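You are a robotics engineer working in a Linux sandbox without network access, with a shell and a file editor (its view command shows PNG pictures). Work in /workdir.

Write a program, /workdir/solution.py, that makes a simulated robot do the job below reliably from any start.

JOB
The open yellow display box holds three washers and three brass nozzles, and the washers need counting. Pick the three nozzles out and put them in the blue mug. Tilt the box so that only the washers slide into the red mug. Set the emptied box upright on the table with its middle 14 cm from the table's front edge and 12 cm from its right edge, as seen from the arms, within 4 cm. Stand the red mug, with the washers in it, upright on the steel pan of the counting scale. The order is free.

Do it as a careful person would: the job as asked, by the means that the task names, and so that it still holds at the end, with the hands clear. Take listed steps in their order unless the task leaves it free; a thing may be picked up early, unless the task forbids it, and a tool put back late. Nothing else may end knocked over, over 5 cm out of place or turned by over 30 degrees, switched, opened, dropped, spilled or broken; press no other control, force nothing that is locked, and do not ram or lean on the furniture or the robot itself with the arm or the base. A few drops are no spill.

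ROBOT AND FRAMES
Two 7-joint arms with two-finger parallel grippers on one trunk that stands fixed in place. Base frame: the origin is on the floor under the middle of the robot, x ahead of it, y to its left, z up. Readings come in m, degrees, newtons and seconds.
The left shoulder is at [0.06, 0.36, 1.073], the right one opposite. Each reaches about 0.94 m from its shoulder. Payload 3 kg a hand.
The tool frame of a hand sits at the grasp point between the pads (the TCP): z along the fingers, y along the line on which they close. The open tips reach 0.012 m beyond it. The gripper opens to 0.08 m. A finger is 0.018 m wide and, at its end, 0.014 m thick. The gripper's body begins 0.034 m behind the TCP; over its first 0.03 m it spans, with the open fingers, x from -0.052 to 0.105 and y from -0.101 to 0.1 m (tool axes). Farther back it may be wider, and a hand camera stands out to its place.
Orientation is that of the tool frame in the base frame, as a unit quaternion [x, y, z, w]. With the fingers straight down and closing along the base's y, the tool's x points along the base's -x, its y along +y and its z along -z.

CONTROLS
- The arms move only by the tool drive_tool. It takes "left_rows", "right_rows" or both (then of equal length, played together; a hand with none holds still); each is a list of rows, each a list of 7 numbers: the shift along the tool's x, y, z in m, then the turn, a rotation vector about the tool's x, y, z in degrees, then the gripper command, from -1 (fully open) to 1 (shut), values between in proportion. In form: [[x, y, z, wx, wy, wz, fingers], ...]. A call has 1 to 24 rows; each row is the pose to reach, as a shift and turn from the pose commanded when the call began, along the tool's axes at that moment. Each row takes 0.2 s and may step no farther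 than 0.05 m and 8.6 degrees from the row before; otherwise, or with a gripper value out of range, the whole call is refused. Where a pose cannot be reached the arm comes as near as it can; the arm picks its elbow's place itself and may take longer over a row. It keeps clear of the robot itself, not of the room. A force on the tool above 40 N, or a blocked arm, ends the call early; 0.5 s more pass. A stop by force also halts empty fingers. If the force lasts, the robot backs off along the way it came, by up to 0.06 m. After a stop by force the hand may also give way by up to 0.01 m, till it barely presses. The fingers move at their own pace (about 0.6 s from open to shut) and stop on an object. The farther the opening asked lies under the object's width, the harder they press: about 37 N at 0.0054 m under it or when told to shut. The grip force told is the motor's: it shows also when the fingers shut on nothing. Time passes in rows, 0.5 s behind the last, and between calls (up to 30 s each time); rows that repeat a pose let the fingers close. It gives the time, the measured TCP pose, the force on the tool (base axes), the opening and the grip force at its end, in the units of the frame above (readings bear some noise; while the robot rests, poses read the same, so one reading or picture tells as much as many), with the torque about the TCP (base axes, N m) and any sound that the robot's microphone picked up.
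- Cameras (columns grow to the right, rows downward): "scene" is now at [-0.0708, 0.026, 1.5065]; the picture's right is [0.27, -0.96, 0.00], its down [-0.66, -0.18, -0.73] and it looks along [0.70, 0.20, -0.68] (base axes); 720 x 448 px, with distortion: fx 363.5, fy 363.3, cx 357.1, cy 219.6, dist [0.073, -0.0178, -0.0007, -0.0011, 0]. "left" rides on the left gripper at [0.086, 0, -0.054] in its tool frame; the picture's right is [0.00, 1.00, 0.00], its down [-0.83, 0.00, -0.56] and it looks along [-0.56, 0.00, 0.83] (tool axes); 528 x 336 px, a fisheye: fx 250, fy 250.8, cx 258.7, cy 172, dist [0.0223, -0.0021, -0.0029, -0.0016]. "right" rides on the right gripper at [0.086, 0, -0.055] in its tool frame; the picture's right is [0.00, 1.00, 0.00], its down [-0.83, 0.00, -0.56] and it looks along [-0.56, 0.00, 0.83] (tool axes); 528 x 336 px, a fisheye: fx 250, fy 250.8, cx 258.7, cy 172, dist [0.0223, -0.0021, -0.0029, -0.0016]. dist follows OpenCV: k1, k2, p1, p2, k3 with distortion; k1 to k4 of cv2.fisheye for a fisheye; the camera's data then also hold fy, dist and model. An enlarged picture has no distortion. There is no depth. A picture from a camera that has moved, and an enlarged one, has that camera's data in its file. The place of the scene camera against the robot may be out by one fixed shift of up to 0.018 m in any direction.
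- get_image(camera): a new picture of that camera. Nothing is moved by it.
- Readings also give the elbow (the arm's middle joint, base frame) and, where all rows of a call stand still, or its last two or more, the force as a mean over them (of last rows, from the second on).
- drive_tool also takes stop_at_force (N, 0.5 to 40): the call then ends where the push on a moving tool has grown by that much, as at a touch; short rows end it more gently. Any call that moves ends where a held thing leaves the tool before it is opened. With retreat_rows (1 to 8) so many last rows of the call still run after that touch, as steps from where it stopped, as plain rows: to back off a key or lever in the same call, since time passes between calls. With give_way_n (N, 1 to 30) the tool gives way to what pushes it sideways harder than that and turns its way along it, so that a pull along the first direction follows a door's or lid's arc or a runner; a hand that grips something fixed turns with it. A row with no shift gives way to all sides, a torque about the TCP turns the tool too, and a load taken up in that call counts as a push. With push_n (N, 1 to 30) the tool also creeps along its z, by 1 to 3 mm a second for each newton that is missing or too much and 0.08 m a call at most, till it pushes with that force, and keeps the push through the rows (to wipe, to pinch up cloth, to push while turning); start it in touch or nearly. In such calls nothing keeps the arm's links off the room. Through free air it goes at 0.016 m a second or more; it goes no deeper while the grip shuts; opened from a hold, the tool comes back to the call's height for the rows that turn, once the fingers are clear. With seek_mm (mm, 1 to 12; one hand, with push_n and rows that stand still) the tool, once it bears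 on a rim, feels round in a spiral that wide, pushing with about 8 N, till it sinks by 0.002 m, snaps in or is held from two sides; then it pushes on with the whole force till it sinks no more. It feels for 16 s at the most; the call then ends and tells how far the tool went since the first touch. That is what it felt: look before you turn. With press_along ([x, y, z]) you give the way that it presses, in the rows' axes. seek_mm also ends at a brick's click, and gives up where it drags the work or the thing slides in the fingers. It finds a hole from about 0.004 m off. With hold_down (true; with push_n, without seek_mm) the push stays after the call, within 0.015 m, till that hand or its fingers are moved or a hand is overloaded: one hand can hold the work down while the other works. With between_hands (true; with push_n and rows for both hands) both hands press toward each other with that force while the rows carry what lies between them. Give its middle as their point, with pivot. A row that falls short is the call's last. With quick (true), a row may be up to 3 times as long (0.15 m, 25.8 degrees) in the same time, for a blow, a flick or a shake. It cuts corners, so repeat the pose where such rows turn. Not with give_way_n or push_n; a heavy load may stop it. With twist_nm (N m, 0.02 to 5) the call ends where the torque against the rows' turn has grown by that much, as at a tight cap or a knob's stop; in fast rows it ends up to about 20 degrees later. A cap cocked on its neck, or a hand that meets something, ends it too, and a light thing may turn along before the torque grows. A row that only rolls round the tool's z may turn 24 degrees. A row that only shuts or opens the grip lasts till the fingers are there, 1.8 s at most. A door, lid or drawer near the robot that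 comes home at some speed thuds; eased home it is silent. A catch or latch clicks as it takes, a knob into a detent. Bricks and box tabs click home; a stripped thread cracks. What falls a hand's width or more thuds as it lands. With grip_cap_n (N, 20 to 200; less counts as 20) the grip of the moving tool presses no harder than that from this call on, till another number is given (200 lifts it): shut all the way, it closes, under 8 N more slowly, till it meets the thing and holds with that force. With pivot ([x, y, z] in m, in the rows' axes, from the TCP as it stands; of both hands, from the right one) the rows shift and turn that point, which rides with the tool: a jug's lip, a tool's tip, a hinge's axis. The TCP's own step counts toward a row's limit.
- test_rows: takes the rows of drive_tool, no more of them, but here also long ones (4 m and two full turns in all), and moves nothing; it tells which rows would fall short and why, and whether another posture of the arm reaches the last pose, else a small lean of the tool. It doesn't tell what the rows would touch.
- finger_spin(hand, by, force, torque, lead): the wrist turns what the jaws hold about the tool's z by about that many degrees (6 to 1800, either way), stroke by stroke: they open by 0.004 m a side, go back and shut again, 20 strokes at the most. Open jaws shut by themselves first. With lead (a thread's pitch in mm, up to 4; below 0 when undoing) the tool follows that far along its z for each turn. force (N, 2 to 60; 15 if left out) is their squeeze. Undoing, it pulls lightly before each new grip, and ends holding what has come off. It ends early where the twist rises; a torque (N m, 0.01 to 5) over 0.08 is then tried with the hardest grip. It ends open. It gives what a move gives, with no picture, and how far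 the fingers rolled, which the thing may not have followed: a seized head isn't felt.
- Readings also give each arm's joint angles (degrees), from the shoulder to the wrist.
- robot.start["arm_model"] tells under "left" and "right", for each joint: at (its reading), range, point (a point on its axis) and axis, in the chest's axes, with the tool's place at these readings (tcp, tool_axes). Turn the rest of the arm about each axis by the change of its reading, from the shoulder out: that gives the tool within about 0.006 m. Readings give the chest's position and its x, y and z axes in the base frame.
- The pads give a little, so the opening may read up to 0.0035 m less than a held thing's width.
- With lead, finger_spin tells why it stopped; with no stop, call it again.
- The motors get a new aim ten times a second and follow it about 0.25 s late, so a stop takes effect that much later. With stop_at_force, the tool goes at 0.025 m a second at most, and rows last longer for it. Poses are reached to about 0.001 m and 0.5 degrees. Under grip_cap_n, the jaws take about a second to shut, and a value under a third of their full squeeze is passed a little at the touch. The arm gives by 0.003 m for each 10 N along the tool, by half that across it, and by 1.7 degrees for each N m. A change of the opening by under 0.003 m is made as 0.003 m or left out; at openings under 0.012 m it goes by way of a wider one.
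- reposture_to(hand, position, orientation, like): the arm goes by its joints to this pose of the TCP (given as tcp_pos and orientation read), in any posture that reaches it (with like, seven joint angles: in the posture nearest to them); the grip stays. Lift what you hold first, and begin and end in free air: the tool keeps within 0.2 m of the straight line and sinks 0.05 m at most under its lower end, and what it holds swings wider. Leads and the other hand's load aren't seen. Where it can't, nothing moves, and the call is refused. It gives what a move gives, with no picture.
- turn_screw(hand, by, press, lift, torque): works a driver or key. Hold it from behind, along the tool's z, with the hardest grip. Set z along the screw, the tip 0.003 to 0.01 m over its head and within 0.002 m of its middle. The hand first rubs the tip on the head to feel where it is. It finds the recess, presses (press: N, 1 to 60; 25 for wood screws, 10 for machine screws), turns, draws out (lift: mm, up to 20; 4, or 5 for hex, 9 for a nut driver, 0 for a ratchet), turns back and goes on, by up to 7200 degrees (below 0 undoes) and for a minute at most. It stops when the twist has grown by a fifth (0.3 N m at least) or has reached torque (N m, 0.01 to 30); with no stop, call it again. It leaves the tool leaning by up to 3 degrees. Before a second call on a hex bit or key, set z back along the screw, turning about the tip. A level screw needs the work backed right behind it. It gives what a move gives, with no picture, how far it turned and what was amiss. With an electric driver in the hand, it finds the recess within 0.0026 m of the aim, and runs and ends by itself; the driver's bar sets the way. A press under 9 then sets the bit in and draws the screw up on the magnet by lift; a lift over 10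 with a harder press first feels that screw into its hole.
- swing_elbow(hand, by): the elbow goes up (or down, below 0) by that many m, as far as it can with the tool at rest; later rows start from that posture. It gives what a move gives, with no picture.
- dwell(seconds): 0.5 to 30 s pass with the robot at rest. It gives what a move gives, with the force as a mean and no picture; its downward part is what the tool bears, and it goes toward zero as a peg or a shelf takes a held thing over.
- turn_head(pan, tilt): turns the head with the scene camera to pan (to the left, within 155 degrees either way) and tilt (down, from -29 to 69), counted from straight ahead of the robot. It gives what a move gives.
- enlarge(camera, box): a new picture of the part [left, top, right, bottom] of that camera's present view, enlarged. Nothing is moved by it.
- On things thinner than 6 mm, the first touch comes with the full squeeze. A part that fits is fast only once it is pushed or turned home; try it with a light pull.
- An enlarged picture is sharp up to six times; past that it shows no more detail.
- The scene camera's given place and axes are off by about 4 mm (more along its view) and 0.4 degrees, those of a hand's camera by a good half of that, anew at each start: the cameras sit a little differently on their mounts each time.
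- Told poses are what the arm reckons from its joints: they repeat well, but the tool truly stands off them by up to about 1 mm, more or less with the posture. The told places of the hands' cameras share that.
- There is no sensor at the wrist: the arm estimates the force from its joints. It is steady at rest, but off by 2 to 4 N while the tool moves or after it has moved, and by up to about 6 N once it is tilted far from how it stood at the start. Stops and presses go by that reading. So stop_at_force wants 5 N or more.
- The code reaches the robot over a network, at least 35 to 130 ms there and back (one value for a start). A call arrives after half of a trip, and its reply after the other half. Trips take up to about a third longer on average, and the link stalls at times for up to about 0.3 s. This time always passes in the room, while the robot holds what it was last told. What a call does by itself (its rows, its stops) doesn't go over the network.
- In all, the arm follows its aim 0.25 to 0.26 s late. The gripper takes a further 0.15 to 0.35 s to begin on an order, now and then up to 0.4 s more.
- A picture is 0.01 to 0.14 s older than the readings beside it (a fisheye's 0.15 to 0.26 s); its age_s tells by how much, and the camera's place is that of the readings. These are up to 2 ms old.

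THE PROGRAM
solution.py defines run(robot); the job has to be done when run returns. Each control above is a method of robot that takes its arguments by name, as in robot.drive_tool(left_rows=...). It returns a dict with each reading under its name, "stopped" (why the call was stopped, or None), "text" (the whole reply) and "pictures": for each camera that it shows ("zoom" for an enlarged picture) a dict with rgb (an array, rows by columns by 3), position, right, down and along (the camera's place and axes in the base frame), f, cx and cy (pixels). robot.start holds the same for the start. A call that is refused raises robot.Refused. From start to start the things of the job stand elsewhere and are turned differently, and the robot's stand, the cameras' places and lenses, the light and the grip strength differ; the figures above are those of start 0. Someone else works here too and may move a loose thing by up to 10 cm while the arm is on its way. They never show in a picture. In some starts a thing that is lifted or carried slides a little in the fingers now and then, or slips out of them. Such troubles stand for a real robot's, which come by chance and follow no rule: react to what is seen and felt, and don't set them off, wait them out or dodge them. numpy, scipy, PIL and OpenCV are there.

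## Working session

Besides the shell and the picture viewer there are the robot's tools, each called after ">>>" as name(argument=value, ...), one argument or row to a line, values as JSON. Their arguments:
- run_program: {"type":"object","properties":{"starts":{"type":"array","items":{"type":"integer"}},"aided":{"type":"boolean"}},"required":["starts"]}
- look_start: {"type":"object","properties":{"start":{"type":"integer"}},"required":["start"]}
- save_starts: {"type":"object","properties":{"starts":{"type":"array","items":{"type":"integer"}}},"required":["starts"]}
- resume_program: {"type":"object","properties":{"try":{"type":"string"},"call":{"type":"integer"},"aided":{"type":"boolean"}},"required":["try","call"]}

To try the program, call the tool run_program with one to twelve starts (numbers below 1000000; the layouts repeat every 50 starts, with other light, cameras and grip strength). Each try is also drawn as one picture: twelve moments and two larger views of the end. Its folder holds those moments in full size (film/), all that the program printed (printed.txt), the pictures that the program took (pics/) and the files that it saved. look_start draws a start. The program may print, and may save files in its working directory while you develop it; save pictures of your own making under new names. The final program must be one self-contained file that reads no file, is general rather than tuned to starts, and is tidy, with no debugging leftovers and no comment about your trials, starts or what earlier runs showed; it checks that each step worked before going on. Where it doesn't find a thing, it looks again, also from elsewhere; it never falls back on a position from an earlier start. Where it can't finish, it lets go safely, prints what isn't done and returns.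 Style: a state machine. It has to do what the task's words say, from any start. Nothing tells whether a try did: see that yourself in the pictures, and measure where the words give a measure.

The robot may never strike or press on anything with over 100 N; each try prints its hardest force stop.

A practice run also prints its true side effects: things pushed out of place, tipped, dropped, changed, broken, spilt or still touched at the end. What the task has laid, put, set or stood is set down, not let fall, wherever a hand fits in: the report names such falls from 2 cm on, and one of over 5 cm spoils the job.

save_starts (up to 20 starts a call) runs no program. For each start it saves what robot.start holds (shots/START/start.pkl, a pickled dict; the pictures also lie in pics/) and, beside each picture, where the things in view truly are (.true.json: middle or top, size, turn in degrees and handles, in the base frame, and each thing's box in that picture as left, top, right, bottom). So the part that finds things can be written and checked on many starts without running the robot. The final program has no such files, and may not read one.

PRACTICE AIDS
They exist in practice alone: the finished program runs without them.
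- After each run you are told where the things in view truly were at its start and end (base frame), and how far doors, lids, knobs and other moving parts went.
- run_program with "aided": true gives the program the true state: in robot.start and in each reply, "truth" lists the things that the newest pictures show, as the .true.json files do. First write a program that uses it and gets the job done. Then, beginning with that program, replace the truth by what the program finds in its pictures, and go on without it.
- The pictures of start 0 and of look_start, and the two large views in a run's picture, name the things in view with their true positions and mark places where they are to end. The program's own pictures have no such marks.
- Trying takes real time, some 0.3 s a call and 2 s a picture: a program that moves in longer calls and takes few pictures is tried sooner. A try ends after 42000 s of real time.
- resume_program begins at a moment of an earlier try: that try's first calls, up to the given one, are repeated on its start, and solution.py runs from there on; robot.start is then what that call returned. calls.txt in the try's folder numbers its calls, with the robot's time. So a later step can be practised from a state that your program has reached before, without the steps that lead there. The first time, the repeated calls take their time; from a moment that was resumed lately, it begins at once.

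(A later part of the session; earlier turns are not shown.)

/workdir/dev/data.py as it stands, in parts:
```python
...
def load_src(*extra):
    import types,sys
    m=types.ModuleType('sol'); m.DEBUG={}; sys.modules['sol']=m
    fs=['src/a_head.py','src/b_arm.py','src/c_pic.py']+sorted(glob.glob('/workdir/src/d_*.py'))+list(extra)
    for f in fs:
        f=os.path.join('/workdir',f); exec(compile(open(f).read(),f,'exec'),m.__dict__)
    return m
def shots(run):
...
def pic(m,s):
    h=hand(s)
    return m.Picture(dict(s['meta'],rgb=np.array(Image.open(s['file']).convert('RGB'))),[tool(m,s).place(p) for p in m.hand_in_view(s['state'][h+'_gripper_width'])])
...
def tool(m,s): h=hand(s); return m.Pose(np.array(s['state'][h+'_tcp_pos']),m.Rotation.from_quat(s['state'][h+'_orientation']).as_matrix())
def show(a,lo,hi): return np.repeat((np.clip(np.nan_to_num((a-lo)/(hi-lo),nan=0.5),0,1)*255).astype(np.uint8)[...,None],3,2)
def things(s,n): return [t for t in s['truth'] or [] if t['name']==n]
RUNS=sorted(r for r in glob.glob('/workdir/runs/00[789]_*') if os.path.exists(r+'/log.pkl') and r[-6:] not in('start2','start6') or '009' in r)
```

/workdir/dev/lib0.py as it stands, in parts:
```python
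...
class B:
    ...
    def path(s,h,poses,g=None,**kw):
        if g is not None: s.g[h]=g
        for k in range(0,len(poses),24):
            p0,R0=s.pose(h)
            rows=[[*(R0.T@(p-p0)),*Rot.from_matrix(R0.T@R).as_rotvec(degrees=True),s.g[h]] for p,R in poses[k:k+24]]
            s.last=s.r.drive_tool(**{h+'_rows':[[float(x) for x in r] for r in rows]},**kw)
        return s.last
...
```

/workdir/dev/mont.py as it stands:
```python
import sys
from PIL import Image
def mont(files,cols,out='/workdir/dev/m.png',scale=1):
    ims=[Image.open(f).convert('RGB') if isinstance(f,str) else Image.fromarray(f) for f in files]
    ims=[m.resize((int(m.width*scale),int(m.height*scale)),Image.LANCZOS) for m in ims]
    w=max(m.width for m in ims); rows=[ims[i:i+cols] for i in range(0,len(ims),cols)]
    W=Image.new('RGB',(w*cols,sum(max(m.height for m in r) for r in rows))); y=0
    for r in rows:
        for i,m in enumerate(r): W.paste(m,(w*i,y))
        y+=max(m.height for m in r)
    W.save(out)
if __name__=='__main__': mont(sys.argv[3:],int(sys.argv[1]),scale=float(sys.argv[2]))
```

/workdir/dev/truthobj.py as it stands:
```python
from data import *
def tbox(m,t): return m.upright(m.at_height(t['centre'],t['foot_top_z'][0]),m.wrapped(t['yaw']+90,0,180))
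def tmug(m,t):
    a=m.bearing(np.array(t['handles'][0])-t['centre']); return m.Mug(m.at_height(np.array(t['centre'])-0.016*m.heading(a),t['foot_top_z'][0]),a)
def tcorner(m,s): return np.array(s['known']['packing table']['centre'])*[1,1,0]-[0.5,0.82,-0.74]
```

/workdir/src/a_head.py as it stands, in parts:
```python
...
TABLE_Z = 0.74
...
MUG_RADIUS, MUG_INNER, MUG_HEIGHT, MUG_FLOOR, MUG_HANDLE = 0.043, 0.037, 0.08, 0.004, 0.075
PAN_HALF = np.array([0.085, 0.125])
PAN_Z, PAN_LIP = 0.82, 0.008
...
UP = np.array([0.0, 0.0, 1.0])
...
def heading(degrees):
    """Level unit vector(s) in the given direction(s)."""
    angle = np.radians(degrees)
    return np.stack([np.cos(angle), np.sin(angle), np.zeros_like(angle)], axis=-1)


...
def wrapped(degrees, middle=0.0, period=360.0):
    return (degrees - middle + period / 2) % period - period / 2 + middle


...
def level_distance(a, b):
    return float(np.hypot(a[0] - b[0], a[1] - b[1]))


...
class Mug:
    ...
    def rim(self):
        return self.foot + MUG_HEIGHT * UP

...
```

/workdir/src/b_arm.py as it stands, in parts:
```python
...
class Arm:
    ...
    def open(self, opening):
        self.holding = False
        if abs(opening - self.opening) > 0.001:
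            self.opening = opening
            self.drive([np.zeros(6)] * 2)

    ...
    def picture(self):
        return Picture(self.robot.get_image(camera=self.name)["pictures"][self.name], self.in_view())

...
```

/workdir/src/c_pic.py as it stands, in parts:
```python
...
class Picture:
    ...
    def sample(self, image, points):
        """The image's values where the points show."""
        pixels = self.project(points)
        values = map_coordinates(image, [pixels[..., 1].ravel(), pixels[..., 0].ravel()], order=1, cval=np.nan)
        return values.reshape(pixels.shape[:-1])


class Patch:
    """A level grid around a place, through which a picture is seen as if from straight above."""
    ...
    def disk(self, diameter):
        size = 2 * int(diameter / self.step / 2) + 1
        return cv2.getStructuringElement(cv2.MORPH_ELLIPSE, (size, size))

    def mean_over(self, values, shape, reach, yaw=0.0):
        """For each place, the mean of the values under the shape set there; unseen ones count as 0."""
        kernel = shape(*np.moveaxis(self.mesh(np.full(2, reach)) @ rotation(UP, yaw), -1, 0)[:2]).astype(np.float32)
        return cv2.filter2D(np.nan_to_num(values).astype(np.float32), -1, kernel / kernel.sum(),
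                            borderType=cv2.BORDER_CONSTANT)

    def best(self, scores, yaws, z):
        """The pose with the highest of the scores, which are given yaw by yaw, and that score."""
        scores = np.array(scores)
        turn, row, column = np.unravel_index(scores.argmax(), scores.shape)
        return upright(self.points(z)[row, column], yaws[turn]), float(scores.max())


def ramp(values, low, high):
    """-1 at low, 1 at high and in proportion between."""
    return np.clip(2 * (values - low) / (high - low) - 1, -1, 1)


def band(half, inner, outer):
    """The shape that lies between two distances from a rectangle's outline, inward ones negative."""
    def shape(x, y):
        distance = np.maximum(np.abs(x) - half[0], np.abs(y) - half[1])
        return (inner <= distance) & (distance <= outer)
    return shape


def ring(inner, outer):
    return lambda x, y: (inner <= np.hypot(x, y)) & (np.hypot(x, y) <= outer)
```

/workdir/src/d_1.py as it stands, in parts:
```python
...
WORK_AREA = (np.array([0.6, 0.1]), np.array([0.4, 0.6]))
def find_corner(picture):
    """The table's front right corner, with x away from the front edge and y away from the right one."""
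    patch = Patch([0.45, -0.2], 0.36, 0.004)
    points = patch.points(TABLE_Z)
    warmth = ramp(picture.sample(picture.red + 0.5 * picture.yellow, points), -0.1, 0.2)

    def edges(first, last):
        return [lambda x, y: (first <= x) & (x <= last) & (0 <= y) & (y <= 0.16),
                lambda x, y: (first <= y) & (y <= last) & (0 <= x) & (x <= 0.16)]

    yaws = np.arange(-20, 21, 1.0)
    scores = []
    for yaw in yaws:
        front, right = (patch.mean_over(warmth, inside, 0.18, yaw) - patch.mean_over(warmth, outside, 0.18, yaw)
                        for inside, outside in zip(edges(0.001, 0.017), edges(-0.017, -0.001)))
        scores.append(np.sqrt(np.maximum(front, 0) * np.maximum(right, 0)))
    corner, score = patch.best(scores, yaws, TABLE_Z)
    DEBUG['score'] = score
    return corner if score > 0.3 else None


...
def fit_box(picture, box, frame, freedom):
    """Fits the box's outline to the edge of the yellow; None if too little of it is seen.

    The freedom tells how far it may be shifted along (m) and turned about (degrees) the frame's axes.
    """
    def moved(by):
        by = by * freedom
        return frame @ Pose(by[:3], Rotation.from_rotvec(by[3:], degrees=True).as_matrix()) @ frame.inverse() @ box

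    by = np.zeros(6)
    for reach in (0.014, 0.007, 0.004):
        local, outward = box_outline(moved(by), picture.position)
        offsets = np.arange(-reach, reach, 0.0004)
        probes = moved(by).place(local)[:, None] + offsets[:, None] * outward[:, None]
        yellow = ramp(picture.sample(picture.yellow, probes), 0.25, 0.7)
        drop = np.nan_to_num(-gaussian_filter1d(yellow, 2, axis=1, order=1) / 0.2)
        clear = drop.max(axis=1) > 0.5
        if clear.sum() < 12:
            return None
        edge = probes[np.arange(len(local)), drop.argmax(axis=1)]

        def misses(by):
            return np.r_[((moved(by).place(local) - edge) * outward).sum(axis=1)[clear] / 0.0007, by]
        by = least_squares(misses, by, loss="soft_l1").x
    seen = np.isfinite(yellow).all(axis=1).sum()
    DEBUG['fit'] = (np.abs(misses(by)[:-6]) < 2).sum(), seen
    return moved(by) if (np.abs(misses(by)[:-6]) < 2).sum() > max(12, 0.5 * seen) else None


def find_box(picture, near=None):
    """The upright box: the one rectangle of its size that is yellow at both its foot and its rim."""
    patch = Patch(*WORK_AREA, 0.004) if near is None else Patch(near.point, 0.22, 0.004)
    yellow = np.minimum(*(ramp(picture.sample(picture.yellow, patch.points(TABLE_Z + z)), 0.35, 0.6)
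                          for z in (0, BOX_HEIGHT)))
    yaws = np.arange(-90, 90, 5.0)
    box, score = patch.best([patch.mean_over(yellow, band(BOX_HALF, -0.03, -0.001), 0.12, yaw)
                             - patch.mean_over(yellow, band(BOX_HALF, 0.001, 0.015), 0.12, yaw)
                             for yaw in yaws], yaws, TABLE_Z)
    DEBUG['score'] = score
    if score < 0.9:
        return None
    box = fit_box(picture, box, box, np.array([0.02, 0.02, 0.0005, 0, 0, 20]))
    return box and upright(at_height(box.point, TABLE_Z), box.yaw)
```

View /workdir/dev/m.png

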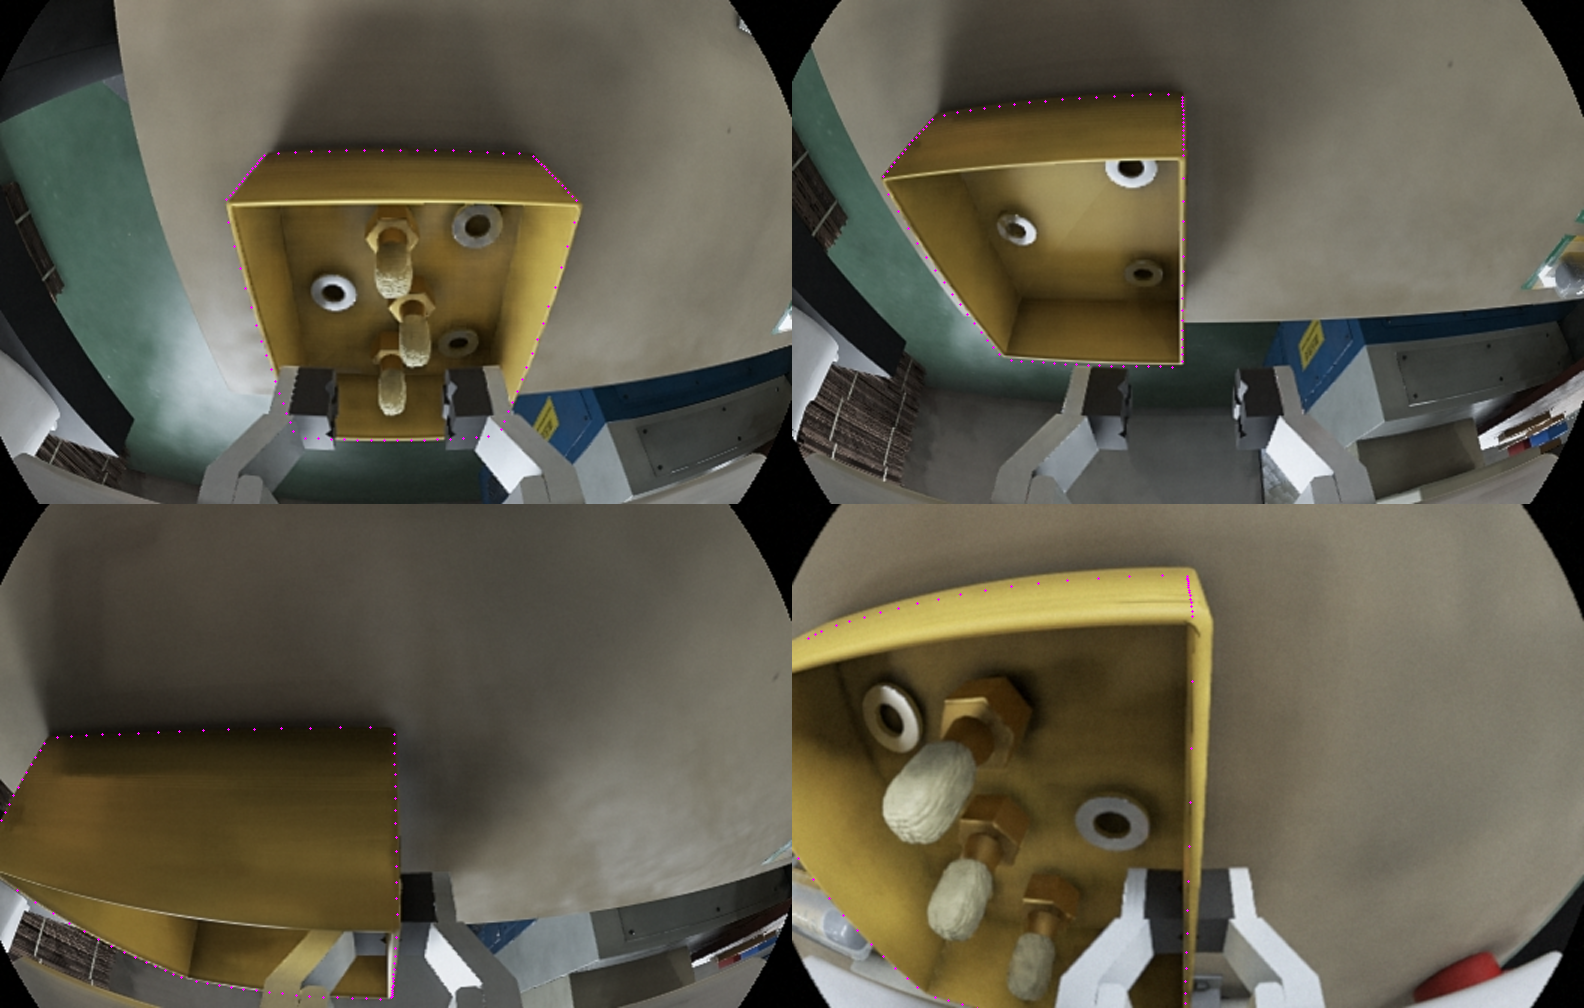

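```bash
cd /workdir; python - <<'E'
s=open('src/d_1.py').read()
s=s.replace("""    points = patch.points(TABLE_Z)
    warmth = ramp(picture.sample(picture.red + 0.5 * picture.yellow, points), -0.1, 0.2)
""","""    table = np.nanmedian(picture.sample(picture.red, Patch([0.5, 0], (0.15, 0.25), 0.01).points(TABLE_Z)))
    warmth = ramp(picture.sample(picture.red, patch.points(TABLE_Z)), table - 0.17, table - 0.02)
""")
s=s.replace("probes), 0.25, 0.7)","probes), 0.24, 0.56)").replace("0.35, 0.6)","0.3, 0.52)")
open('src/d_1.py','w').write(s)
E
cat > src/d_2.py <<'E'
def dark_lines(picture, patch, z, width):
    """From 0 to 1, how clearly each place at that height lies on a dark line up to that wide."""
    light = picture.sample(picture.light, patch.points(z))
    closed = cv2.morphologyEx(np.nan_to_num(light), cv2.MORPH_CLOSE, patch.disk(width))
    return np.clip((closed - light) / 0.4, 0, 1)


def mug_colours(picture, foot):
    """How much red and blue shows on the wall and handle of a mug at this place, and the handle's way."""
    turns = np.arange(0, 360, 5.0)
    ways = heading(turns)[:, None]
    wall = foot + MUG_INNER * ways + np.linspace(0.01, 0.065, 8)[:, None] * UP
    wall = wall[((picture.position - wall)[:, 0] * ways[:, 0]).sum(axis=1) > 0.01]
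    handle = foot + np.array(HANDLE_BOW)[:, :1] * ways + np.array(HANDLE_BOW)[:, 1:] * UP
    sight = picture.position - handle
    passes = [handle + sight * (foot[2] + z - handle[..., 2:]) / sight[..., 2:] for z in np.linspace(0, MUG_HEIGHT, 9)]
    beside = np.linalg.norm((np.array(passes) - foot)[..., :2], axis=-1).min(axis=0) > MUG_RADIUS + 0.002
    found = {}
    for colour, strength in (("red", np.minimum(picture.red, picture.red - picture.yellow + 0.2)),
                             ("blue", -0.75 * (picture.red + picture.yellow) + 0.15)):
        on_wall, on_handle = (np.nan_to_num(ramp(picture.sample(strength, points), 0.2, 0.5))
                              for points in (wall, handle))
        bow = gaussian_filter1d((on_handle * beside).mean(axis=1), 1, mode="wrap")
        found[colour] = (max(bow.max(), on_wall.sum() / max(on_wall.size, 80)),
                         turns[bow.argmax()] if bow.max() > 0.3 else None)
    return found


HANDLE_BOW = [(0.052, 0.068), (0.058, 0.068), (0.064, 0.066), (0.069, 0.061), (0.071, 0.053), (0.071, 0.045)]


def find_mug(picture, colour, near=None, z=TABLE_Z):
    """The upright mug of that colour, by the dark ring of its rim."""
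    def rims(patch):
        dark = dark_lines(picture, patch, z + MUG_HEIGHT - 0.002, 0.013)
        return (patch.mean_over(dark, ring(0.0385, 0.043), 0.055)
                - 0.5 * patch.mean_over(dark, ring(0.032, 0.036), 0.055)
                - 0.5 * patch.mean_over(dark, ring(0.0455, 0.05), 0.055))

    patch = Patch(*WORK_AREA, 0.002) if near is None else Patch(near.foot, 0.2, 0.002)
    scores = rims(patch)
    DEBUG['c'] = []
    for _ in range(4):
        place, score = patch.best([scores], [0], z)
        scores[np.linalg.norm(patch.points(z) - place.point, axis=-1) < MUG_RADIUS] = 0
        fine = Patch(place.point, 0.062, 0.0007)
        place, score = fine.best([rims(fine)], [0], z)
        strength, handle = mug_colours(picture, place.point)[colour]
        DEBUG['c'].append((place.point, score, strength))
        if score > 0.25 and strength > 0.2:
            return Mug(place.point, handle)
    return None


def find_pan(picture):
    """The top of the scale's pan, by its lip; x points away from the robot."""
    patch = Patch(*WORK_AREA, 0.003)
    dark = dark_lines(picture, patch, PAN_Z + PAN_LIP / 2, 0.022)
    points = patch.points(PAN_Z)
    steel = ramp(np.hypot(picture.sample(picture.red, points), picture.sample(picture.yellow, points)), 0.3, 0.1)
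    yaws = np.arange(-90, 90, 3.0)
    pan, score = patch.best([patch.mean_over(dark, band(PAN_HALF, -0.003, 0.005), 0.17, yaw)
                             - 2 * patch.mean_over(dark, band(PAN_HALF, -0.1, -0.015), 0.17, yaw)
                             + 0.2 * patch.mean_over(steel, band(PAN_HALF, -0.1, -0.015), 0.17, yaw)
                             for yaw in yaws], yaws, PAN_Z)
    DEBUG['score'] = score; DEBUG['im'] = dark
    return pan if score > 0.3 else None


E
cat > dev/t_mug.py <<'E'
import sys,time; sys.path.insert(0,'/workdir/dev')
from truthobj import *
from mont import mont
m=load_src(); ims=[]
for r in RUNS:
    S=list(shots(r)); s=S[3]; c=m.find_corner(pic(m,s))
    line=f"{r[-7:]} corner {c and ((c.point-tcorner(m,s))[:2]*1000).round()} {m.DEBUG['score']:.2f} |"
    s=S[6]; t0=time.time(); c=m.find_pan(pic(m,s)); line+=f" pan {c and ((c.point-s['known']['scale pan']['top'])[:2]*1000).round()} {c and round(c.yaw)} {m.DEBUG['score']:.2f} {time.time()-t0:.1f}s |"
    ims.append(show(m.DEBUG['im'],0,1))
    G=sorted([tmug(m,t) for t in things(S[0],'enamel mug')],key=lambda g:g.foot[1])
    if len(G)<2: print(line); continue
    E=[];sc=[];H=[]
    for k,s in enumerate(S):
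        if k<3 or s['cam'] in('scene','zoom') or k>len(S)-4: continue
        p=None
        for t in things(s,'enamel mug'):
            g=tmug(m,t); col='red' if m.level_distance(g.foot,G[0].foot)<0.05 else 'blue'
            p=p or pic(m,s)
            if k>4 and (m.level_distance(g.foot,p.position)>0.14 or (s['state']['left_finger_force']>10 and s['state']['left_gripper_width']<0.005)): continue
            if np.isfinite(p.sample(p.light,g.rim+0.043*m.heading(np.arange(0,360,10.)))).mean()<0.7: continue
            f=m.find_mug(p,col,None if k<5 else m.Mug(g.foot+[0.03,0.04,0]))
            if f is None or m.level_distance(f.foot,g.foot)>0.015:
                line+=f" MISS{k}{col}"+str([(round(m.level_distance(a,g.foot)*1000),round(b,2),round(float(c),2)) for a,b,c in m.DEBUG['c'][:2]]); continue
            E.append((f.foot-g.foot)[:2]*1000); sc.append(m.DEBUG['c'][-1][1:]); H.append('-' if f.handle is None else str(round(m.wrapped(f.handle-g.handle))))
    print(line,'max',np.abs(E).max(0).round(1),np.min(sc,0).round(2),','.join(H))
mont(ims[:6],3)
E
python dev/t_mug.py
```

```text
_start0 corner [-2.  4.] 1.99 | pan [ 4. -4.] 0 0.56 0.8s | MISS3red[(258, 0.27, 0.0), (286, 0.15, -0.0)] MISS4blue[(355, 0.28, 0.0), (7, 0.22, 0.42)] MISS4red[(226, 0.28, 0.0), (420, 0.22, -0.33)] MISS15blue[(6, 0.17, 0.01), (130, 0.11, 0.0)] MISS16blue[(1, 0.2, 0.41), (198, 0.13, 0.0)] MISS22blue[(227, 0.14, 0.84), (161, 0.14, 0.0)] MISS23blue[(1, 0.19, 0.33), (227, 0.13, 0.0)] MISS29blue[(191, 0.23, 0.0), (3, 0.14, 0.4)] MISS30blue[(1, 0.19, 0.33), (226, 0.11, 0.0)] MISS46red[(3, 0.21, 0.26), (203, 0.15, 0.0)] MISS48red[(1, 0.23, 0.48), (225, 0.16, 0.0)] max [1.3 1.4] [0.26 0.56] -6
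_start1 corner [-2.  2.] 1.96 | pan [ 1. -3.] 0 0.61 0.7s | MISS3blue[(537, 0.27, 0.0), (10, 0.16, 0.97)] MISS3red[(276, 0.27, 0.0), (264, 0.16, 0.0)] MISS4blue[(297, 0.28, 0.0), (277, 0.22, -0.5)] MISS4red[(202, 0.28, 0.0), (2, 0.22, 0.79)] MISS15blue[(5, 0.25, 0.58), (209, 0.23, 0.0)] MISS22blue[(167, 0.17, 0.0), (5, 0.13, 0.52)] MISS29blue[(3, 0.23, 0.18), (6, 0.19, 0.29)] MISS34red[(1, 0.23, 0.81), (235, 0.17, 0.0)] MISS48red[(1, 0.24, 0.76), (235, 0.17, 0.0)] max [1.6 0.7] [0.25 0.44] 4,2,2,3
_start3 corner [ 0. -6.] 1.65 | pan [  6. -21.] 0 0.53 0.8s | MISS3blue[(448, 0.27, 0.0), (225, 0.15, 0.0)] MISS3red[(336, 0.27, 0.0), (167, 0.15, 0.0)] MISS4blue[(228, 0.27, 0.0), (145, 0.18, -0.33)] MISS4red[(289, 0.27, 0.0), (141, 0.18, -0.33)] MISS6red[(142, 0.16, -1.0), (88, 0.16, -0.51)] MISS15blue[(4, 0.18, 0.0), (105, 0.18, 0.0)] MISS22blue[(58, 0.21, 0.47), (106, 0.13, 0.0)] MISS23blue[(2, 0.2, 0.2), (4, 0.24, 0.58)] MISS29blue[(120, 0.22, 0.0), (127, 0.17, 0.0)] MISS30blue[(2, 0.2, 0.0), (4, 0.25, 0.47)] MISS34red[(6, 0.18, 0.63), (207, 0.18, 0.0)] MISS46red[(122, 0.18, -0.2), (5, 0.18, 0.14)] MISS48red[(7, 0.22, 0.66), (7, 0.21, 0.76)] MISS49red[(200, 0.22, 0.0), (6, 0.24, 0.51)] max [1.6 4.4] [0.26 0.49] -3
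_start4 corner [ 2. -0.] 1.96 | pan [-2. -7.] 0 0.47 0.7s | MISS3red[(370, 0.27, 0.0), (9, 0.19, 0.57)] MISS4blue[(281, 0.29, 0.0), (2, 0.18, 0.28)] MISS6red[(5, 0.19, 0.62), (113, 0.16, 0.5)] MISS15blue[(3, 0.41, 0.0), (188, 0.13, 0.0)] MISS22blue[(5, 0.33, 0.16), (141, 0.17, 0.02)] MISS29blue[(3, 0.22, -0.0), (202, 0.16, 0.0)] MISS34red[(1, 0.22, 0.74), (137, 0.16, 0.11)] max [2.7 2. ] [0.26 0.26] -,-,-,-1,4
_start5 corner [ 0. -0.] 1.84 | pan [  3. -10.] 0 0.58 0.7s | MISS3red[(271, 0.26, 0.0), (4, 0.16, 0.85)] MISS4blue[(427, 0.28, -0.0), (267, 0.26, 0.0)] MISS20blue[(6, 0.18, 0.03), (130, 0.14, 0.0)] MISS21blue[(8, 0.14, 0.2), (167, 0.12, 0.0)] MISS27blue[(85, 0.2, 0.0), (10, 0.15, -0.0)] MISS28blue[(7, 0.16, 0.28), (171, 0.12, 0.0)] MISS37red[(1, 0.22, 0.68), (131, 0.18, -0.33)] MISS49red[(90, 0.21, -0.17), (97, 0.17, -0.0)] MISS51red[(118, 0.21, -0.33), (2, 0.21, 0.67)] MISS52red[(6, 0.25, 0.16), (77, 0.13, 0.0)] max [ 0.3 12.3] [0.28 0.65] -3
_start7 corner [-2. -4.] 1.95 | pan [-2. -4.] 0 0.50 0.8s | MISS3red[(313, 0.27, 0.0), (237, 0.25, 0.0)] MISS4blue[(319, 0.25, 0.0), (243, 0.18, -0.35)] MISS4red[(258, 0.25, 0.0), (2, 0.18, 0.34)] MISS6blue[(138, 0.15, -0.67), (6, 0.13, 0.11)] MISS15blue[(4, 0.24, 0.07), (80, 0.19, 0.0)] MISS16blue[(4, 0.16, 0.25), (131, 0.14, 0.0)] MISS22blue[(81, 0.18, 0.13), (156, 0.17, 0.0)] MISS23blue[(5, 0.18, 0.15), (133, 0.15, 0.0)] MISS29blue[(1, 0.27, 0.0), (113, 0.24, -0.0)] MISS30blue[(4, 0.18, 0.16), (62, 0.16, -0.28)] MISS34red[(1, 0.23, -0.01), (158, 0.17, -0.0)] MISS46red[(4, 0.21, 0.71), (248, 0.15, 0.0)] MISS48red[(1, 0.24, -0.02), (57, 0.16, -0.47)] max [4.7 2.3] [0.25 0.93] -
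_start8 corner [ 0. -2.] 1.70 | pan [-3. -3.] 0 0.55 0.7s | MISS3blue[(402, 0.28, 0.0), (236, 0.21, -0.17)] MISS3red[(326, 0.28, 0.0), (2, 0.21, 0.56)] MISS4blue[(164, 0.29, 0.0), (5, 0.14, 0.26)] MISS4red[(313, 0.29, 0.0), (239, 0.14, 0.0)] MISS6red[(3, 0.22, 0.31), (94, 0.18, 0.65)] MISS29blue[(5, 0.33, 0.11), (144, 0.22, 0.0)] MISS46red[(4, 0.33, 0.2), (129, 0.24, -0.33)] MISS48red[(5, 0.23, 0.06), (200, 0.18, -0.0)] max [4.6 5.3] [0.27 0.33] 1,-1,-1,0,0,1,1
start10 corner [ 0. -4.] 1.86 | pan [  6. -10.] 0 0.50 0.7s | MISS3red[(174, 0.28, 0.0), (362, 0.28, 0.0)] MISS4blue[(282, 0.27, 0.0), (187, 0.18, -0.96)] MISS4red[(110, 0.27, 0.0), (6, 0.18, 0.06)] MISS15blue[(186, 0.37, 0.0), (5, 0.2, -0.0)] MISS22blue[(177, 0.17, 0.0), (58, 0.16, -0.06)] MISS29blue[(135, 0.23, 0.0), (174, 0.17, 0.0)] MISS46red[(182, 0.31, 0.0), (3, 0.22, 0.41)] MISS49red[(2, 0.43, -0.0), (180, 0.23, 0.0)] max [2.1 8.2] [0.26 0.3 ] -,2,0,2,-1,-1
start11 corner [-2. -0.] 1.71 | pan [ -1. -16.] 0 0.45 0.7s | MISS3red[(165, 0.21, 0.0), (131, 0.17, 0.0)] MISS4blue[(268, 0.19, 0.62), (182, 0.17, -0.85)] MISS4red[(432, 0.19, 0.0), (6, 0.17, -0.21)] MISS15blue[(4, 0.36, -0.0), (127, 0.14, 0.0)] MISS22red[(173, 0.38, -0.06), (3, 0.24, 0.65)] MISS27blue[(5, 0.35, 0.18), (102, 0.19, 0.0)] MISS46red[(173, 0.49, -0.33), (2, 0.25, 0.18)] max [4.  1.3] [0.27 0.33] 0,0,-1,-1,-1
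start12 corner [ 2. -2.] 1.89 | pan [-1.  1.] 0 0.52 0.8s | MISS3blue[(17, 0.21, 0.8), (380, 0.19, -0.34)] MISS3red[(359, 0.21, 0.0), (5, 0.19, 0.55)] MISS4blue[(369, 0.21, -0.33), (276, 0.18, 0.0)] MISS4red[(9, 0.21, 0.58), (240, 0.18, 0.0)] MISS15blue[(6, 0.38, -0.01), (235, 0.2, 0.0)] MISS16blue[(3, 0.46, 0.0), (116, 0.2, 0.0)] MISS22blue[(5, 0.36, 0.0), (108, 0.22, 0.0)] MISS23blue[(2, 0.47, 0.0), (117, 0.19, 0.0)] MISS29blue[(5, 0.31, 0.0), (87, 0.18, 0.0)] MISS30blue[(3, 0.46, 0.0), (202, 0.17, 0.17)] MISS34red[(3, 0.33, 0.09), (142, 0.18, -0.01)] MISS46red[(2, 0.5, 0.04), (162, 0.16, -0.01)] MISS49red[(6, 0.48, 0.13), (122, 0.14, 0.0)] max [1.3 2. ] [0.31 0.24] -Traceback (most recent call last):
  File "/workdir/dev/t_mug.py", line 25, in <module>
    print(line,'max',np.abs(E).max(0).round(1),np.min(sc,0).round(2),','.join(H))
                     ~~~~~~~~~~~~~^^^
    return umr_maximum(a, axis, None, out, keepdims, initial, where)
ValueError: zero-size array to reduction operation maximum which has no identity
```

```bash
cd /workdir; python - <<'E'
import sys,time; sys.path.insert(0,'/workdir/dev')
from truthobj import *
from mont import mont
m=load_src(); fs=[]
for r in (RUNS[0],RUNS[2],RUNS[5],RUNS[9],RUNS[10]):
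    S=list(shots(r))
    for k in (3,4,15,29,30,34,46,49):
        s=S[k]; p=pic(m,s); g=min((tmug(m,t) for t in things(s,'enamel mug')),key=lambda g:m.level_distance(g.foot,p.position))
        P=m.Patch(g.foot,0.078,0.0008).points(0.818); a=np.array(Image.open(s['file']).convert('RGB')).astype(np.float32)
        fs.append(np.nan_to_num(np.stack([p.sample(a[...,c],P) for c in range(3)],-1)).astype(np.uint8))
mont(fs,8)
E
```

```text
(no output)
```

View /workdir/dev/m.png

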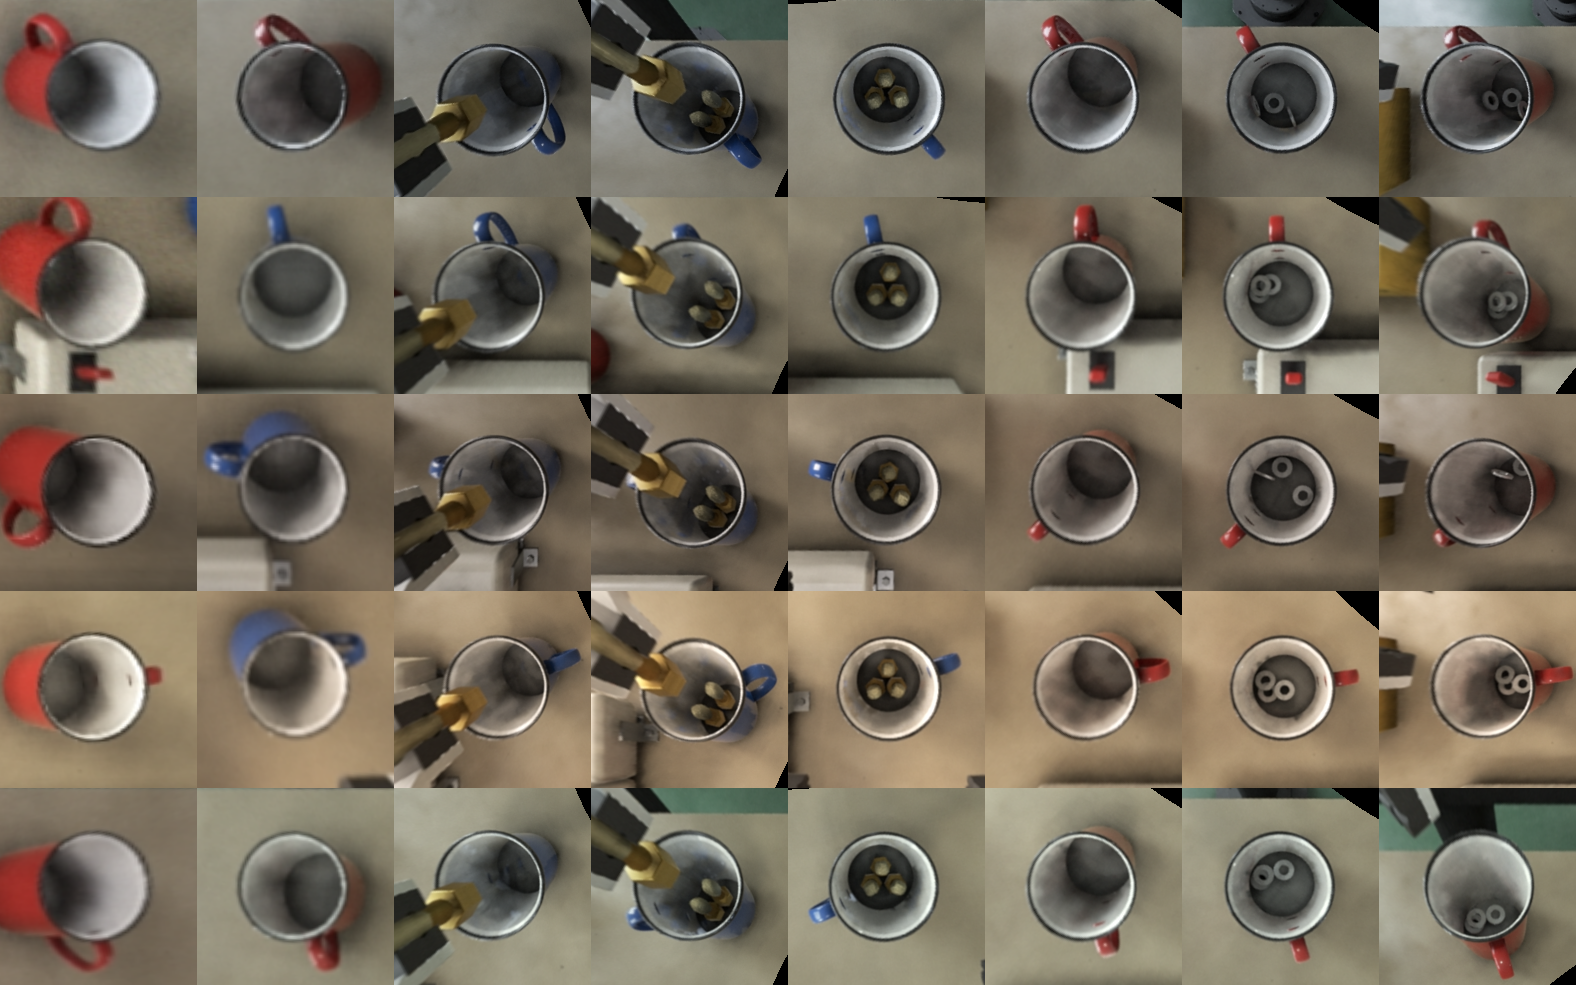

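```bash
cd /workdir; python - <<'E'
s=open('src/d_2.py').read()
a=s.index("def dark_lines"); b=s.index("def mug_colours")
s=s[:a]+'''def dark_line(light, across, cells):
    """From -1 to 1, how clearly each cell is darker than those so many cells to both sides of it."""
    down, right, _ = cells * heading(across)
    sides = [cv2.warpAffine(light, np.array([[1, 0, sign * right], [0, 1, sign * down]]), light.shape[::-1],
                            borderValue=np.nan) for sign in (-1, 1)]
    return ramp((np.minimum(*sides) + np.mean(sides, axis=0)) / 2 - light, -0.1, 0.1)


def rim_scores(picture, patch, z):
    """For each place, how much of a mug's dark rim runs round it."""
    light = picture.sample(picture.light, patch.points(z + MUG_HEIGHT - 0.002))

    def arcs(x, y):
        return (np.abs(np.hypot(x, y) - RIM_RADIUS) < 0.0011) & (np.abs(y) < 0.2 * np.abs(x))
    return np.mean([patch.mean_over(dark_line(light, way, 0.0035 / patch.step), arcs, 0.045, way)
                    for way in np.arange(0, 180, 22.5)], axis=0)


RIM_RADIUS = 0.0415


'''+s[b:]
a=s.index("    def rims(patch)"); b=s.index("def find_pan")
s=s[:a]+'''    patch = Patch(*WORK_AREA, 0.0015) if near is None else Patch(near.foot, 0.2, 0.0015)
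    scores = rim_scores(picture, patch, z)
    DEBUG['c'] = []
    for _ in range(4):
        place, _ = patch.best([scores], [0], z)
        scores[np.linalg.norm(patch.points(z) - place.point, axis=-1) < MUG_RADIUS] = 0
        fine = Patch(place.point, 0.056, 0.0006)
        place, score = fine.best([rim_scores(picture, fine, z)], [0], z)
        strength, handle = mug_colours(picture, place.point)[colour]
        DEBUG['c'].append((place.point, score, strength))
        unmoved = near is not None and level_distance(place.point, near.foot) < 0.03
        if score > 0.35 and (unmoved or strength > 0.2):
            return Mug(place.point, handle)
    return None


'''+s[b:]
a=s.index("    dark = dark_lines(picture, patch, PAN_Z")
s=s[:a]+'''    light = picture.sample(picture.light, patch.points(PAN_Z + PAN_LIP / 2))
    rough = np.minimum(np.hypot(*np.gradient(light)) / 0.06, 1)
    inside, lip = band(PAN_HALF, -0.1, -0.02), band(PAN_HALF, -0.002, 0.002)
    yaws = np.arange(-90, 90, 3.0)
    scores = []
    for yaw in yaws:
        fronts = patch.mean_over(dark_line(light, yaw, 2), lambda x, y: lip(x, y) & (np.abs(y) < 0.11), 0.16, yaw)
        sides = patch.mean_over(dark_line(light, yaw + 90, 2), lambda x, y: lip(x, y) & (np.abs(x) < 0.07), 0.16, yaw)
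        scores.append((fronts + sides) / 2 - patch.mean_over(rough, inside, 0.16, yaw))
    pan, score = patch.best(scores, yaws, PAN_Z)
    DEBUG['score'] = score; DEBUG['im'] = light
    return pan if score > 0.1 else None


'''
open('src/d_2.py','w').write(s)
s=open('src/c_pic.py').read()
s=s.replace("return values.reshape(pixels.shape[:-1])","return values.reshape(pixels.shape[:-1]).astype(np.float32)")
open('src/c_pic.py','w').write(s)
s=open('dev/t_mug.py').read()
s=s.replace("""line+=f" MISS{k}{col}"+str([(round(m.level_distance(a,g.foot)*1000),round(b,2),round(float(c),2)) for a,b,c in m.DEBUG['c'][:2]]); continue""","""line+=f" M{k}{col[0]}"+str([(round(b,2),round(float(c),2)) for a,b,c in m.DEBUG['c'] if m.level_distance(a,g.foot)<0.015]).replace(' ','')+('!' if f else ''); continue""")
s=s.replace("""    line=f"{r[-7:]} corner {c and ((c.point-tcorner(m,s))[:2]*1000).round()} {m.DEBUG['score']:.2f} |\"""","    line=r[-7:]")
s=s.replace("ims.append(show(m.DEBUG['im'],0,1))","ims.append(show(m.DEBUG['im'],3,5.6))").replace("E=[];sc=[];H=[]","E=[[0,0]];sc=[[1,1]];H=[];F=[0]")
s=s.replace("            if f is None or","            F+=[b for a,b,c in m.DEBUG['c'] if min(m.level_distance(a,x.foot) for x in G)>0.02]\n            if f is None or").replace("','.join(H))","'false',round(max(F),2),','.join(H))")
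open('dev/t_mug.py','w').write(s)
E
python dev/t_mug.py
```

```text
_start0 pan [ 7. 14.] 0 0.26 1.0s | M3r[(0.19,0.58)] M4b[(0.23,0.46)] M4r[] M15b[(0.11,0.6)] M16b[] M22b[] M23b[] M29b[(0.33,0.46),(0.11,0.42)] M30b[] M34r[(0.15,0.53)] M46r[] M48r[(0.16,0.46)] max [0 0] [1 1] false 0.31 
_start1 pan [ 4. -3.] 0 0.35 1.0s | M3b[] M3r[(0.18,0.59)] M4b[(0.17,-0.29)] M4r[] M15b[(0.14,0.19)] M16b[] M22b[] M23b[(0.35,0.45)] M29b[(0.21,-0.01)] M30b[] M34r[] M46r[] M48r[] max [0 0] [1 1] false 0.35 
_start3 pan [174. -21.] 0 0.33 1.0s | M3b[] M3r[(0.17,0.81)] M4b[(0.14,0.56)] M4r[] M6r[] M15b[] M16b[] M22b[(0.21,0.17)] M23b[] M29b[(0.18,0.33)] M30b[(0.32,0.3)] M34r[(0.1,-0.43)] M46r[] M48r[] M49r[] max [0 0] [1 1] false 0.33 
_start4 pan [1. 8.] 0 0.26 1.0s | M4b[(0.21,0.45)] M6r[] M15b[(0.81,0.01)] M29b[(0.55,-0.0)] M34r[(0.27,0.67)] M48r[(0.23,0.7)] max [4.5 6.7] [0.36 0.24] false 0.32 -,-,-,-,-,-1
_start5 pan [174. -10.] 0 0.27 1.0s | M3r[(0.27,0.8)] M4b[(0.32,0.36)] M4r[] M20b[(0.15,0.0)] M21b[] M27b[] M28b[] M37r[] M49r[] M51r[] M52r[] max [0 0] [1 1] false 0.32 
_start7 pan [-242. -469.] 0 0.24 1.0s | M3b[] M3r[(0.17,0.84)] M4b[] M4r[] M6b[(0.28,0.07)] M15b[(0.28,0.06)] M16b[] M22b[] M23b[] M29b[(0.32,0.0)] M30b[] M34r[] M46r[] M48r[] max [0 0] [1 1] false 0.31 
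_start8 pan [168. -21.] 0 0.31 1.0s | M3b[] M3r[(0.19,0.6)] M4b[] M4r[] M6r[] M22b[(0.76,0.01)] M29b[(0.68,0.14)] max [3.9 6.1] [0.37 0.2 ] false 0.31 1,-1,0,0,1,-,1,-
start10 pan [-15. -19.] 0 0.31 1.0s | M3b[] M3r[(0.14,0.88)] M4b[(0.2,-0.33)] M4r[] M15b[(0.11,-0.0)] M16b[] M22b[(0.3,-0.0)] M23b[] M29b[(0.13,0.48)] M30b[] M34r[] M46r[] M48r[] max [2.7 3.4] [0.35 0.21] false 0.32 -
start11 pan [ -1. -13.] 0 0.43 1.0s | M3r[] M4b[] M4r[] M15b[(0.74,-0.0)] M22r[(0.17,0.62)] M27b[(0.71,0.12)] max [5.1 1.4] [0.61 0.33] false 0.17 0,0,-1,-1,-1,-
start12 pan [170.   1.] 0 0.40 1.0s | M3b[] M3r[] M4b[] M15b[(0.71,-0.0)] M16b[(0.99,0.0)] M22b[(0.49,-0.0)] M23b[(0.99,0.0)] M29b[(0.6,0.0)] M30b[(0.99,0.0)] M34r[(0.91,-0.0)] M46r[(1.0,0.0)] M48r[(0.92,0.0)] M49r[(0.94,0.13)] max [0.4 8.8] [0.5  0.59] false 0.21 -
start13 pan [176. -10.] 0 0.39 1.0s | M3r[] M4b[(0.23,0.26)] M4r[] M15b[(0.33,-0.0)] M16b[(0.08,0.42)] M22b[(0.12,0.3)] M23b[(0.06,0.27)] M29b[(0.26,0.31),(0.3,0.19)] M30b[(0.06,0.38)] M34r[] M46r[] M48r[] M49r[] max [0 0] [1 1] false 0.23 
start14 pan [ 25. -47.] -90 0.21 1.0s | M3b[] M3r[(0.22,0.9)] M4b[(0.2,0.62)] M4r[] M6r[(0.32,0.3)] M15b[(0.39,-0.0)] M16b[(0.08,0.23)] M22b[(0.42,0.09)] M23b[] M29b[(0.19,0.13)] M30b[] M34r[(0.08,0.6)] M46r[] M48r[] M49r[(0.22,0.58)] max [0 0] [1 1] false 0.33 
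_start2 pan [-18. -19.] 0 0.35 1.0s | M4b[(0.2,0.25)] M4r[] M15b[(0.1,-0.0),(0.35,-0.0)] M16b[] M22b[] M23b[] M29b[] M30b[] M34r[(0.2,0.51)] M46r[] M48r[(0.15,-0.06),(0.22,0.56)] M49r[] max [0.1 5.7] [0.37 0.85] false 0.33 -
_start6 pan [176. -10.] 0 0.28 1.0s | M3b[(0.19,0.82)] M3r[(0.22,0.58)] M4b[] M4r[] M15b[(0.3,0.0)] M16b[(0.07,0.53)] M22b[] M23b[(0.06,0.52)] M29b[(0.32,0.07)] M30b[(0.1,0.34)] M34r[] M46r[] M48r[] M49r[(0.12,0.67)] max [0 0] [1 1] false 0.21 
_start9 pan [  0. -16.] 0 0.35 1.0s | M3r[(0.22,0.89)] M4b[(0.18,0.03)] M4r[] M15b[(0.45,-0.0)] M23b[(0.13,0.43)] M29b[(0.31,0.41)] M34r[(0.11,0.68)] M46r[(0.25,0.38)] M48r[(0.15,0.66)] max [3.9 2.5] [0.37 0.27] false 0.32 3,-,3,-
```

```bash
cd /workdir; python - <<'E'
import sys,time; sys.path.insert(0,'/workdir/dev')
from truthobj import *
m=load_src()
for r in RUNS:
    S=list(shots(r)); line=r[-7:]
    s=S[11]; p=pic(m,s); t=tbox(m,things(s,'display box')[0]); b=m.fit_box(p,t,t,np.array([.02,.02,.02,0,0,20])); e=(t.point-b.point)@tool(m,s).axes
    for k in (4,15,16,34,46):
        s=S[k]; p=pic(m,s); g=min((tmug(m,t) for t in things(s,'enamel mug')),key=lambda g:m.level_distance(g.foot,p.position))
        p.position=p.position+tool(m,s).axes@e
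        R=np.arange(0.034,0.052,0.0003); W=m.heading(np.arange(0,360,10.))
        v=p.sample(p.light,g.foot+0.078*m.UP+R[:,None,None]*W)
        v=np.nan_to_num(m.gaussian_filter1d(v,4,axis=0,order=2)); rr=R[v.argmax(0)]
        f=m.least_squares(lambda x:(x[0]+W[:,:2]@x[1:]-rr)*1000,[0.042,0,0],loss='cauchy',f_scale=0.7).x*1000
        line+=f"  {f[0]:.1f}({f[1]:.0f},{f[2]:.0f})"
    print(line)
E
```

```text
_start0  43.5(-0,-2)  43.2(1,-1)  43.0(2,2)  43.1(0,-1)  42.8(0,-1)
_start1  43.5(2,1)  43.1(2,-1)  42.9(3,1)  43.2(3,-1)  42.9(3,-1)
_start3  44.0(1,-1)  43.1(0,-2)  43.0(1,-2)  43.4(0,-2)  43.1(1,-2)
_start4  43.5(0,-1)  43.0(1,-3)  42.9(1,0)  43.3(2,1)  42.9(2,1)
_start5  43.1(1,-3)  42.9(-2,-1)  38.1(1,-5)  42.4(-0,-4)  38.3(-3,-4)
_start7  43.9(2,-1)  43.1(1,-3)  43.1(3,-1)  43.3(3,-1)  42.9(3,-1)
_start8  43.3(-0,1)  42.9(-1,-0)  42.9(0,-0)  43.1(0,2)  42.9(1,1)
start10  43.4(2,-1)  43.2(1,-0)  43.1(2,1)  43.2(2,-1)  43.1(2,-1)
start11  43.7(1,-1)  42.8(1,-2)  42.8(1,-0)  34.0(-0,-0)  43.0(1,-1)
start12  43.6(-1,3)  42.6(0,1)  42.7(1,2)  42.9(0,1)  42.8(1,0)
start13  43.4(1,1)  42.4(0,-1)  42.7(-0,-0)  42.8(1,1)  42.8(1,1)
start14  43.5(1,-2)  42.8(2,-2)  42.9(1,-1)  43.1(-1,1)  43.1(-0,0)
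_start2  43.8(-1,2)  43.0(1,1)  43.1(-0,2)  43.2(-0,1)  43.2(0,1)
_start6  43.6(1,-2)  43.2(1,-2)  43.2(2,-2)  43.2(0,-2)  43.0(1,-2)
_start9  43.4(-2,1)  43.2(0,0)  43.2(-0,2)  43.2(-1,0)  43.2(1,0)
```

```bash
cd /workdir; python - <<'E'
import sys,time; sys.path.insert(0,'/workdir/dev')
from truthobj import *
from mont import mont
import cv2
m=load_src(); fs=[]
for r in RUNS[:12]:
    s=list(shots(r))[6]; p=pic(m,s); c=np.array(s['known']['scale pan']['top'])
    pa=m.Patch(c-[0.05,0,0],(0.2,0.19),0.001); P=pa.points(0.824); a=np.array(Image.open(s['file']).convert('RGB')).astype(np.float32)
    im=np.nan_to_num(np.stack([p.sample(a[...,k],P) for k in range(3)],-1)).astype(np.uint8).copy()
    for sx in(-1,1):
        for sy in(-1,1): cv2.drawMarker(im,(190+125*sy,250+85*sx),(255,0,255),cv2.MARKER_CROSS,14)
    fs.append(im)
mont(fs,4)
E
```

```text
(no output)
```

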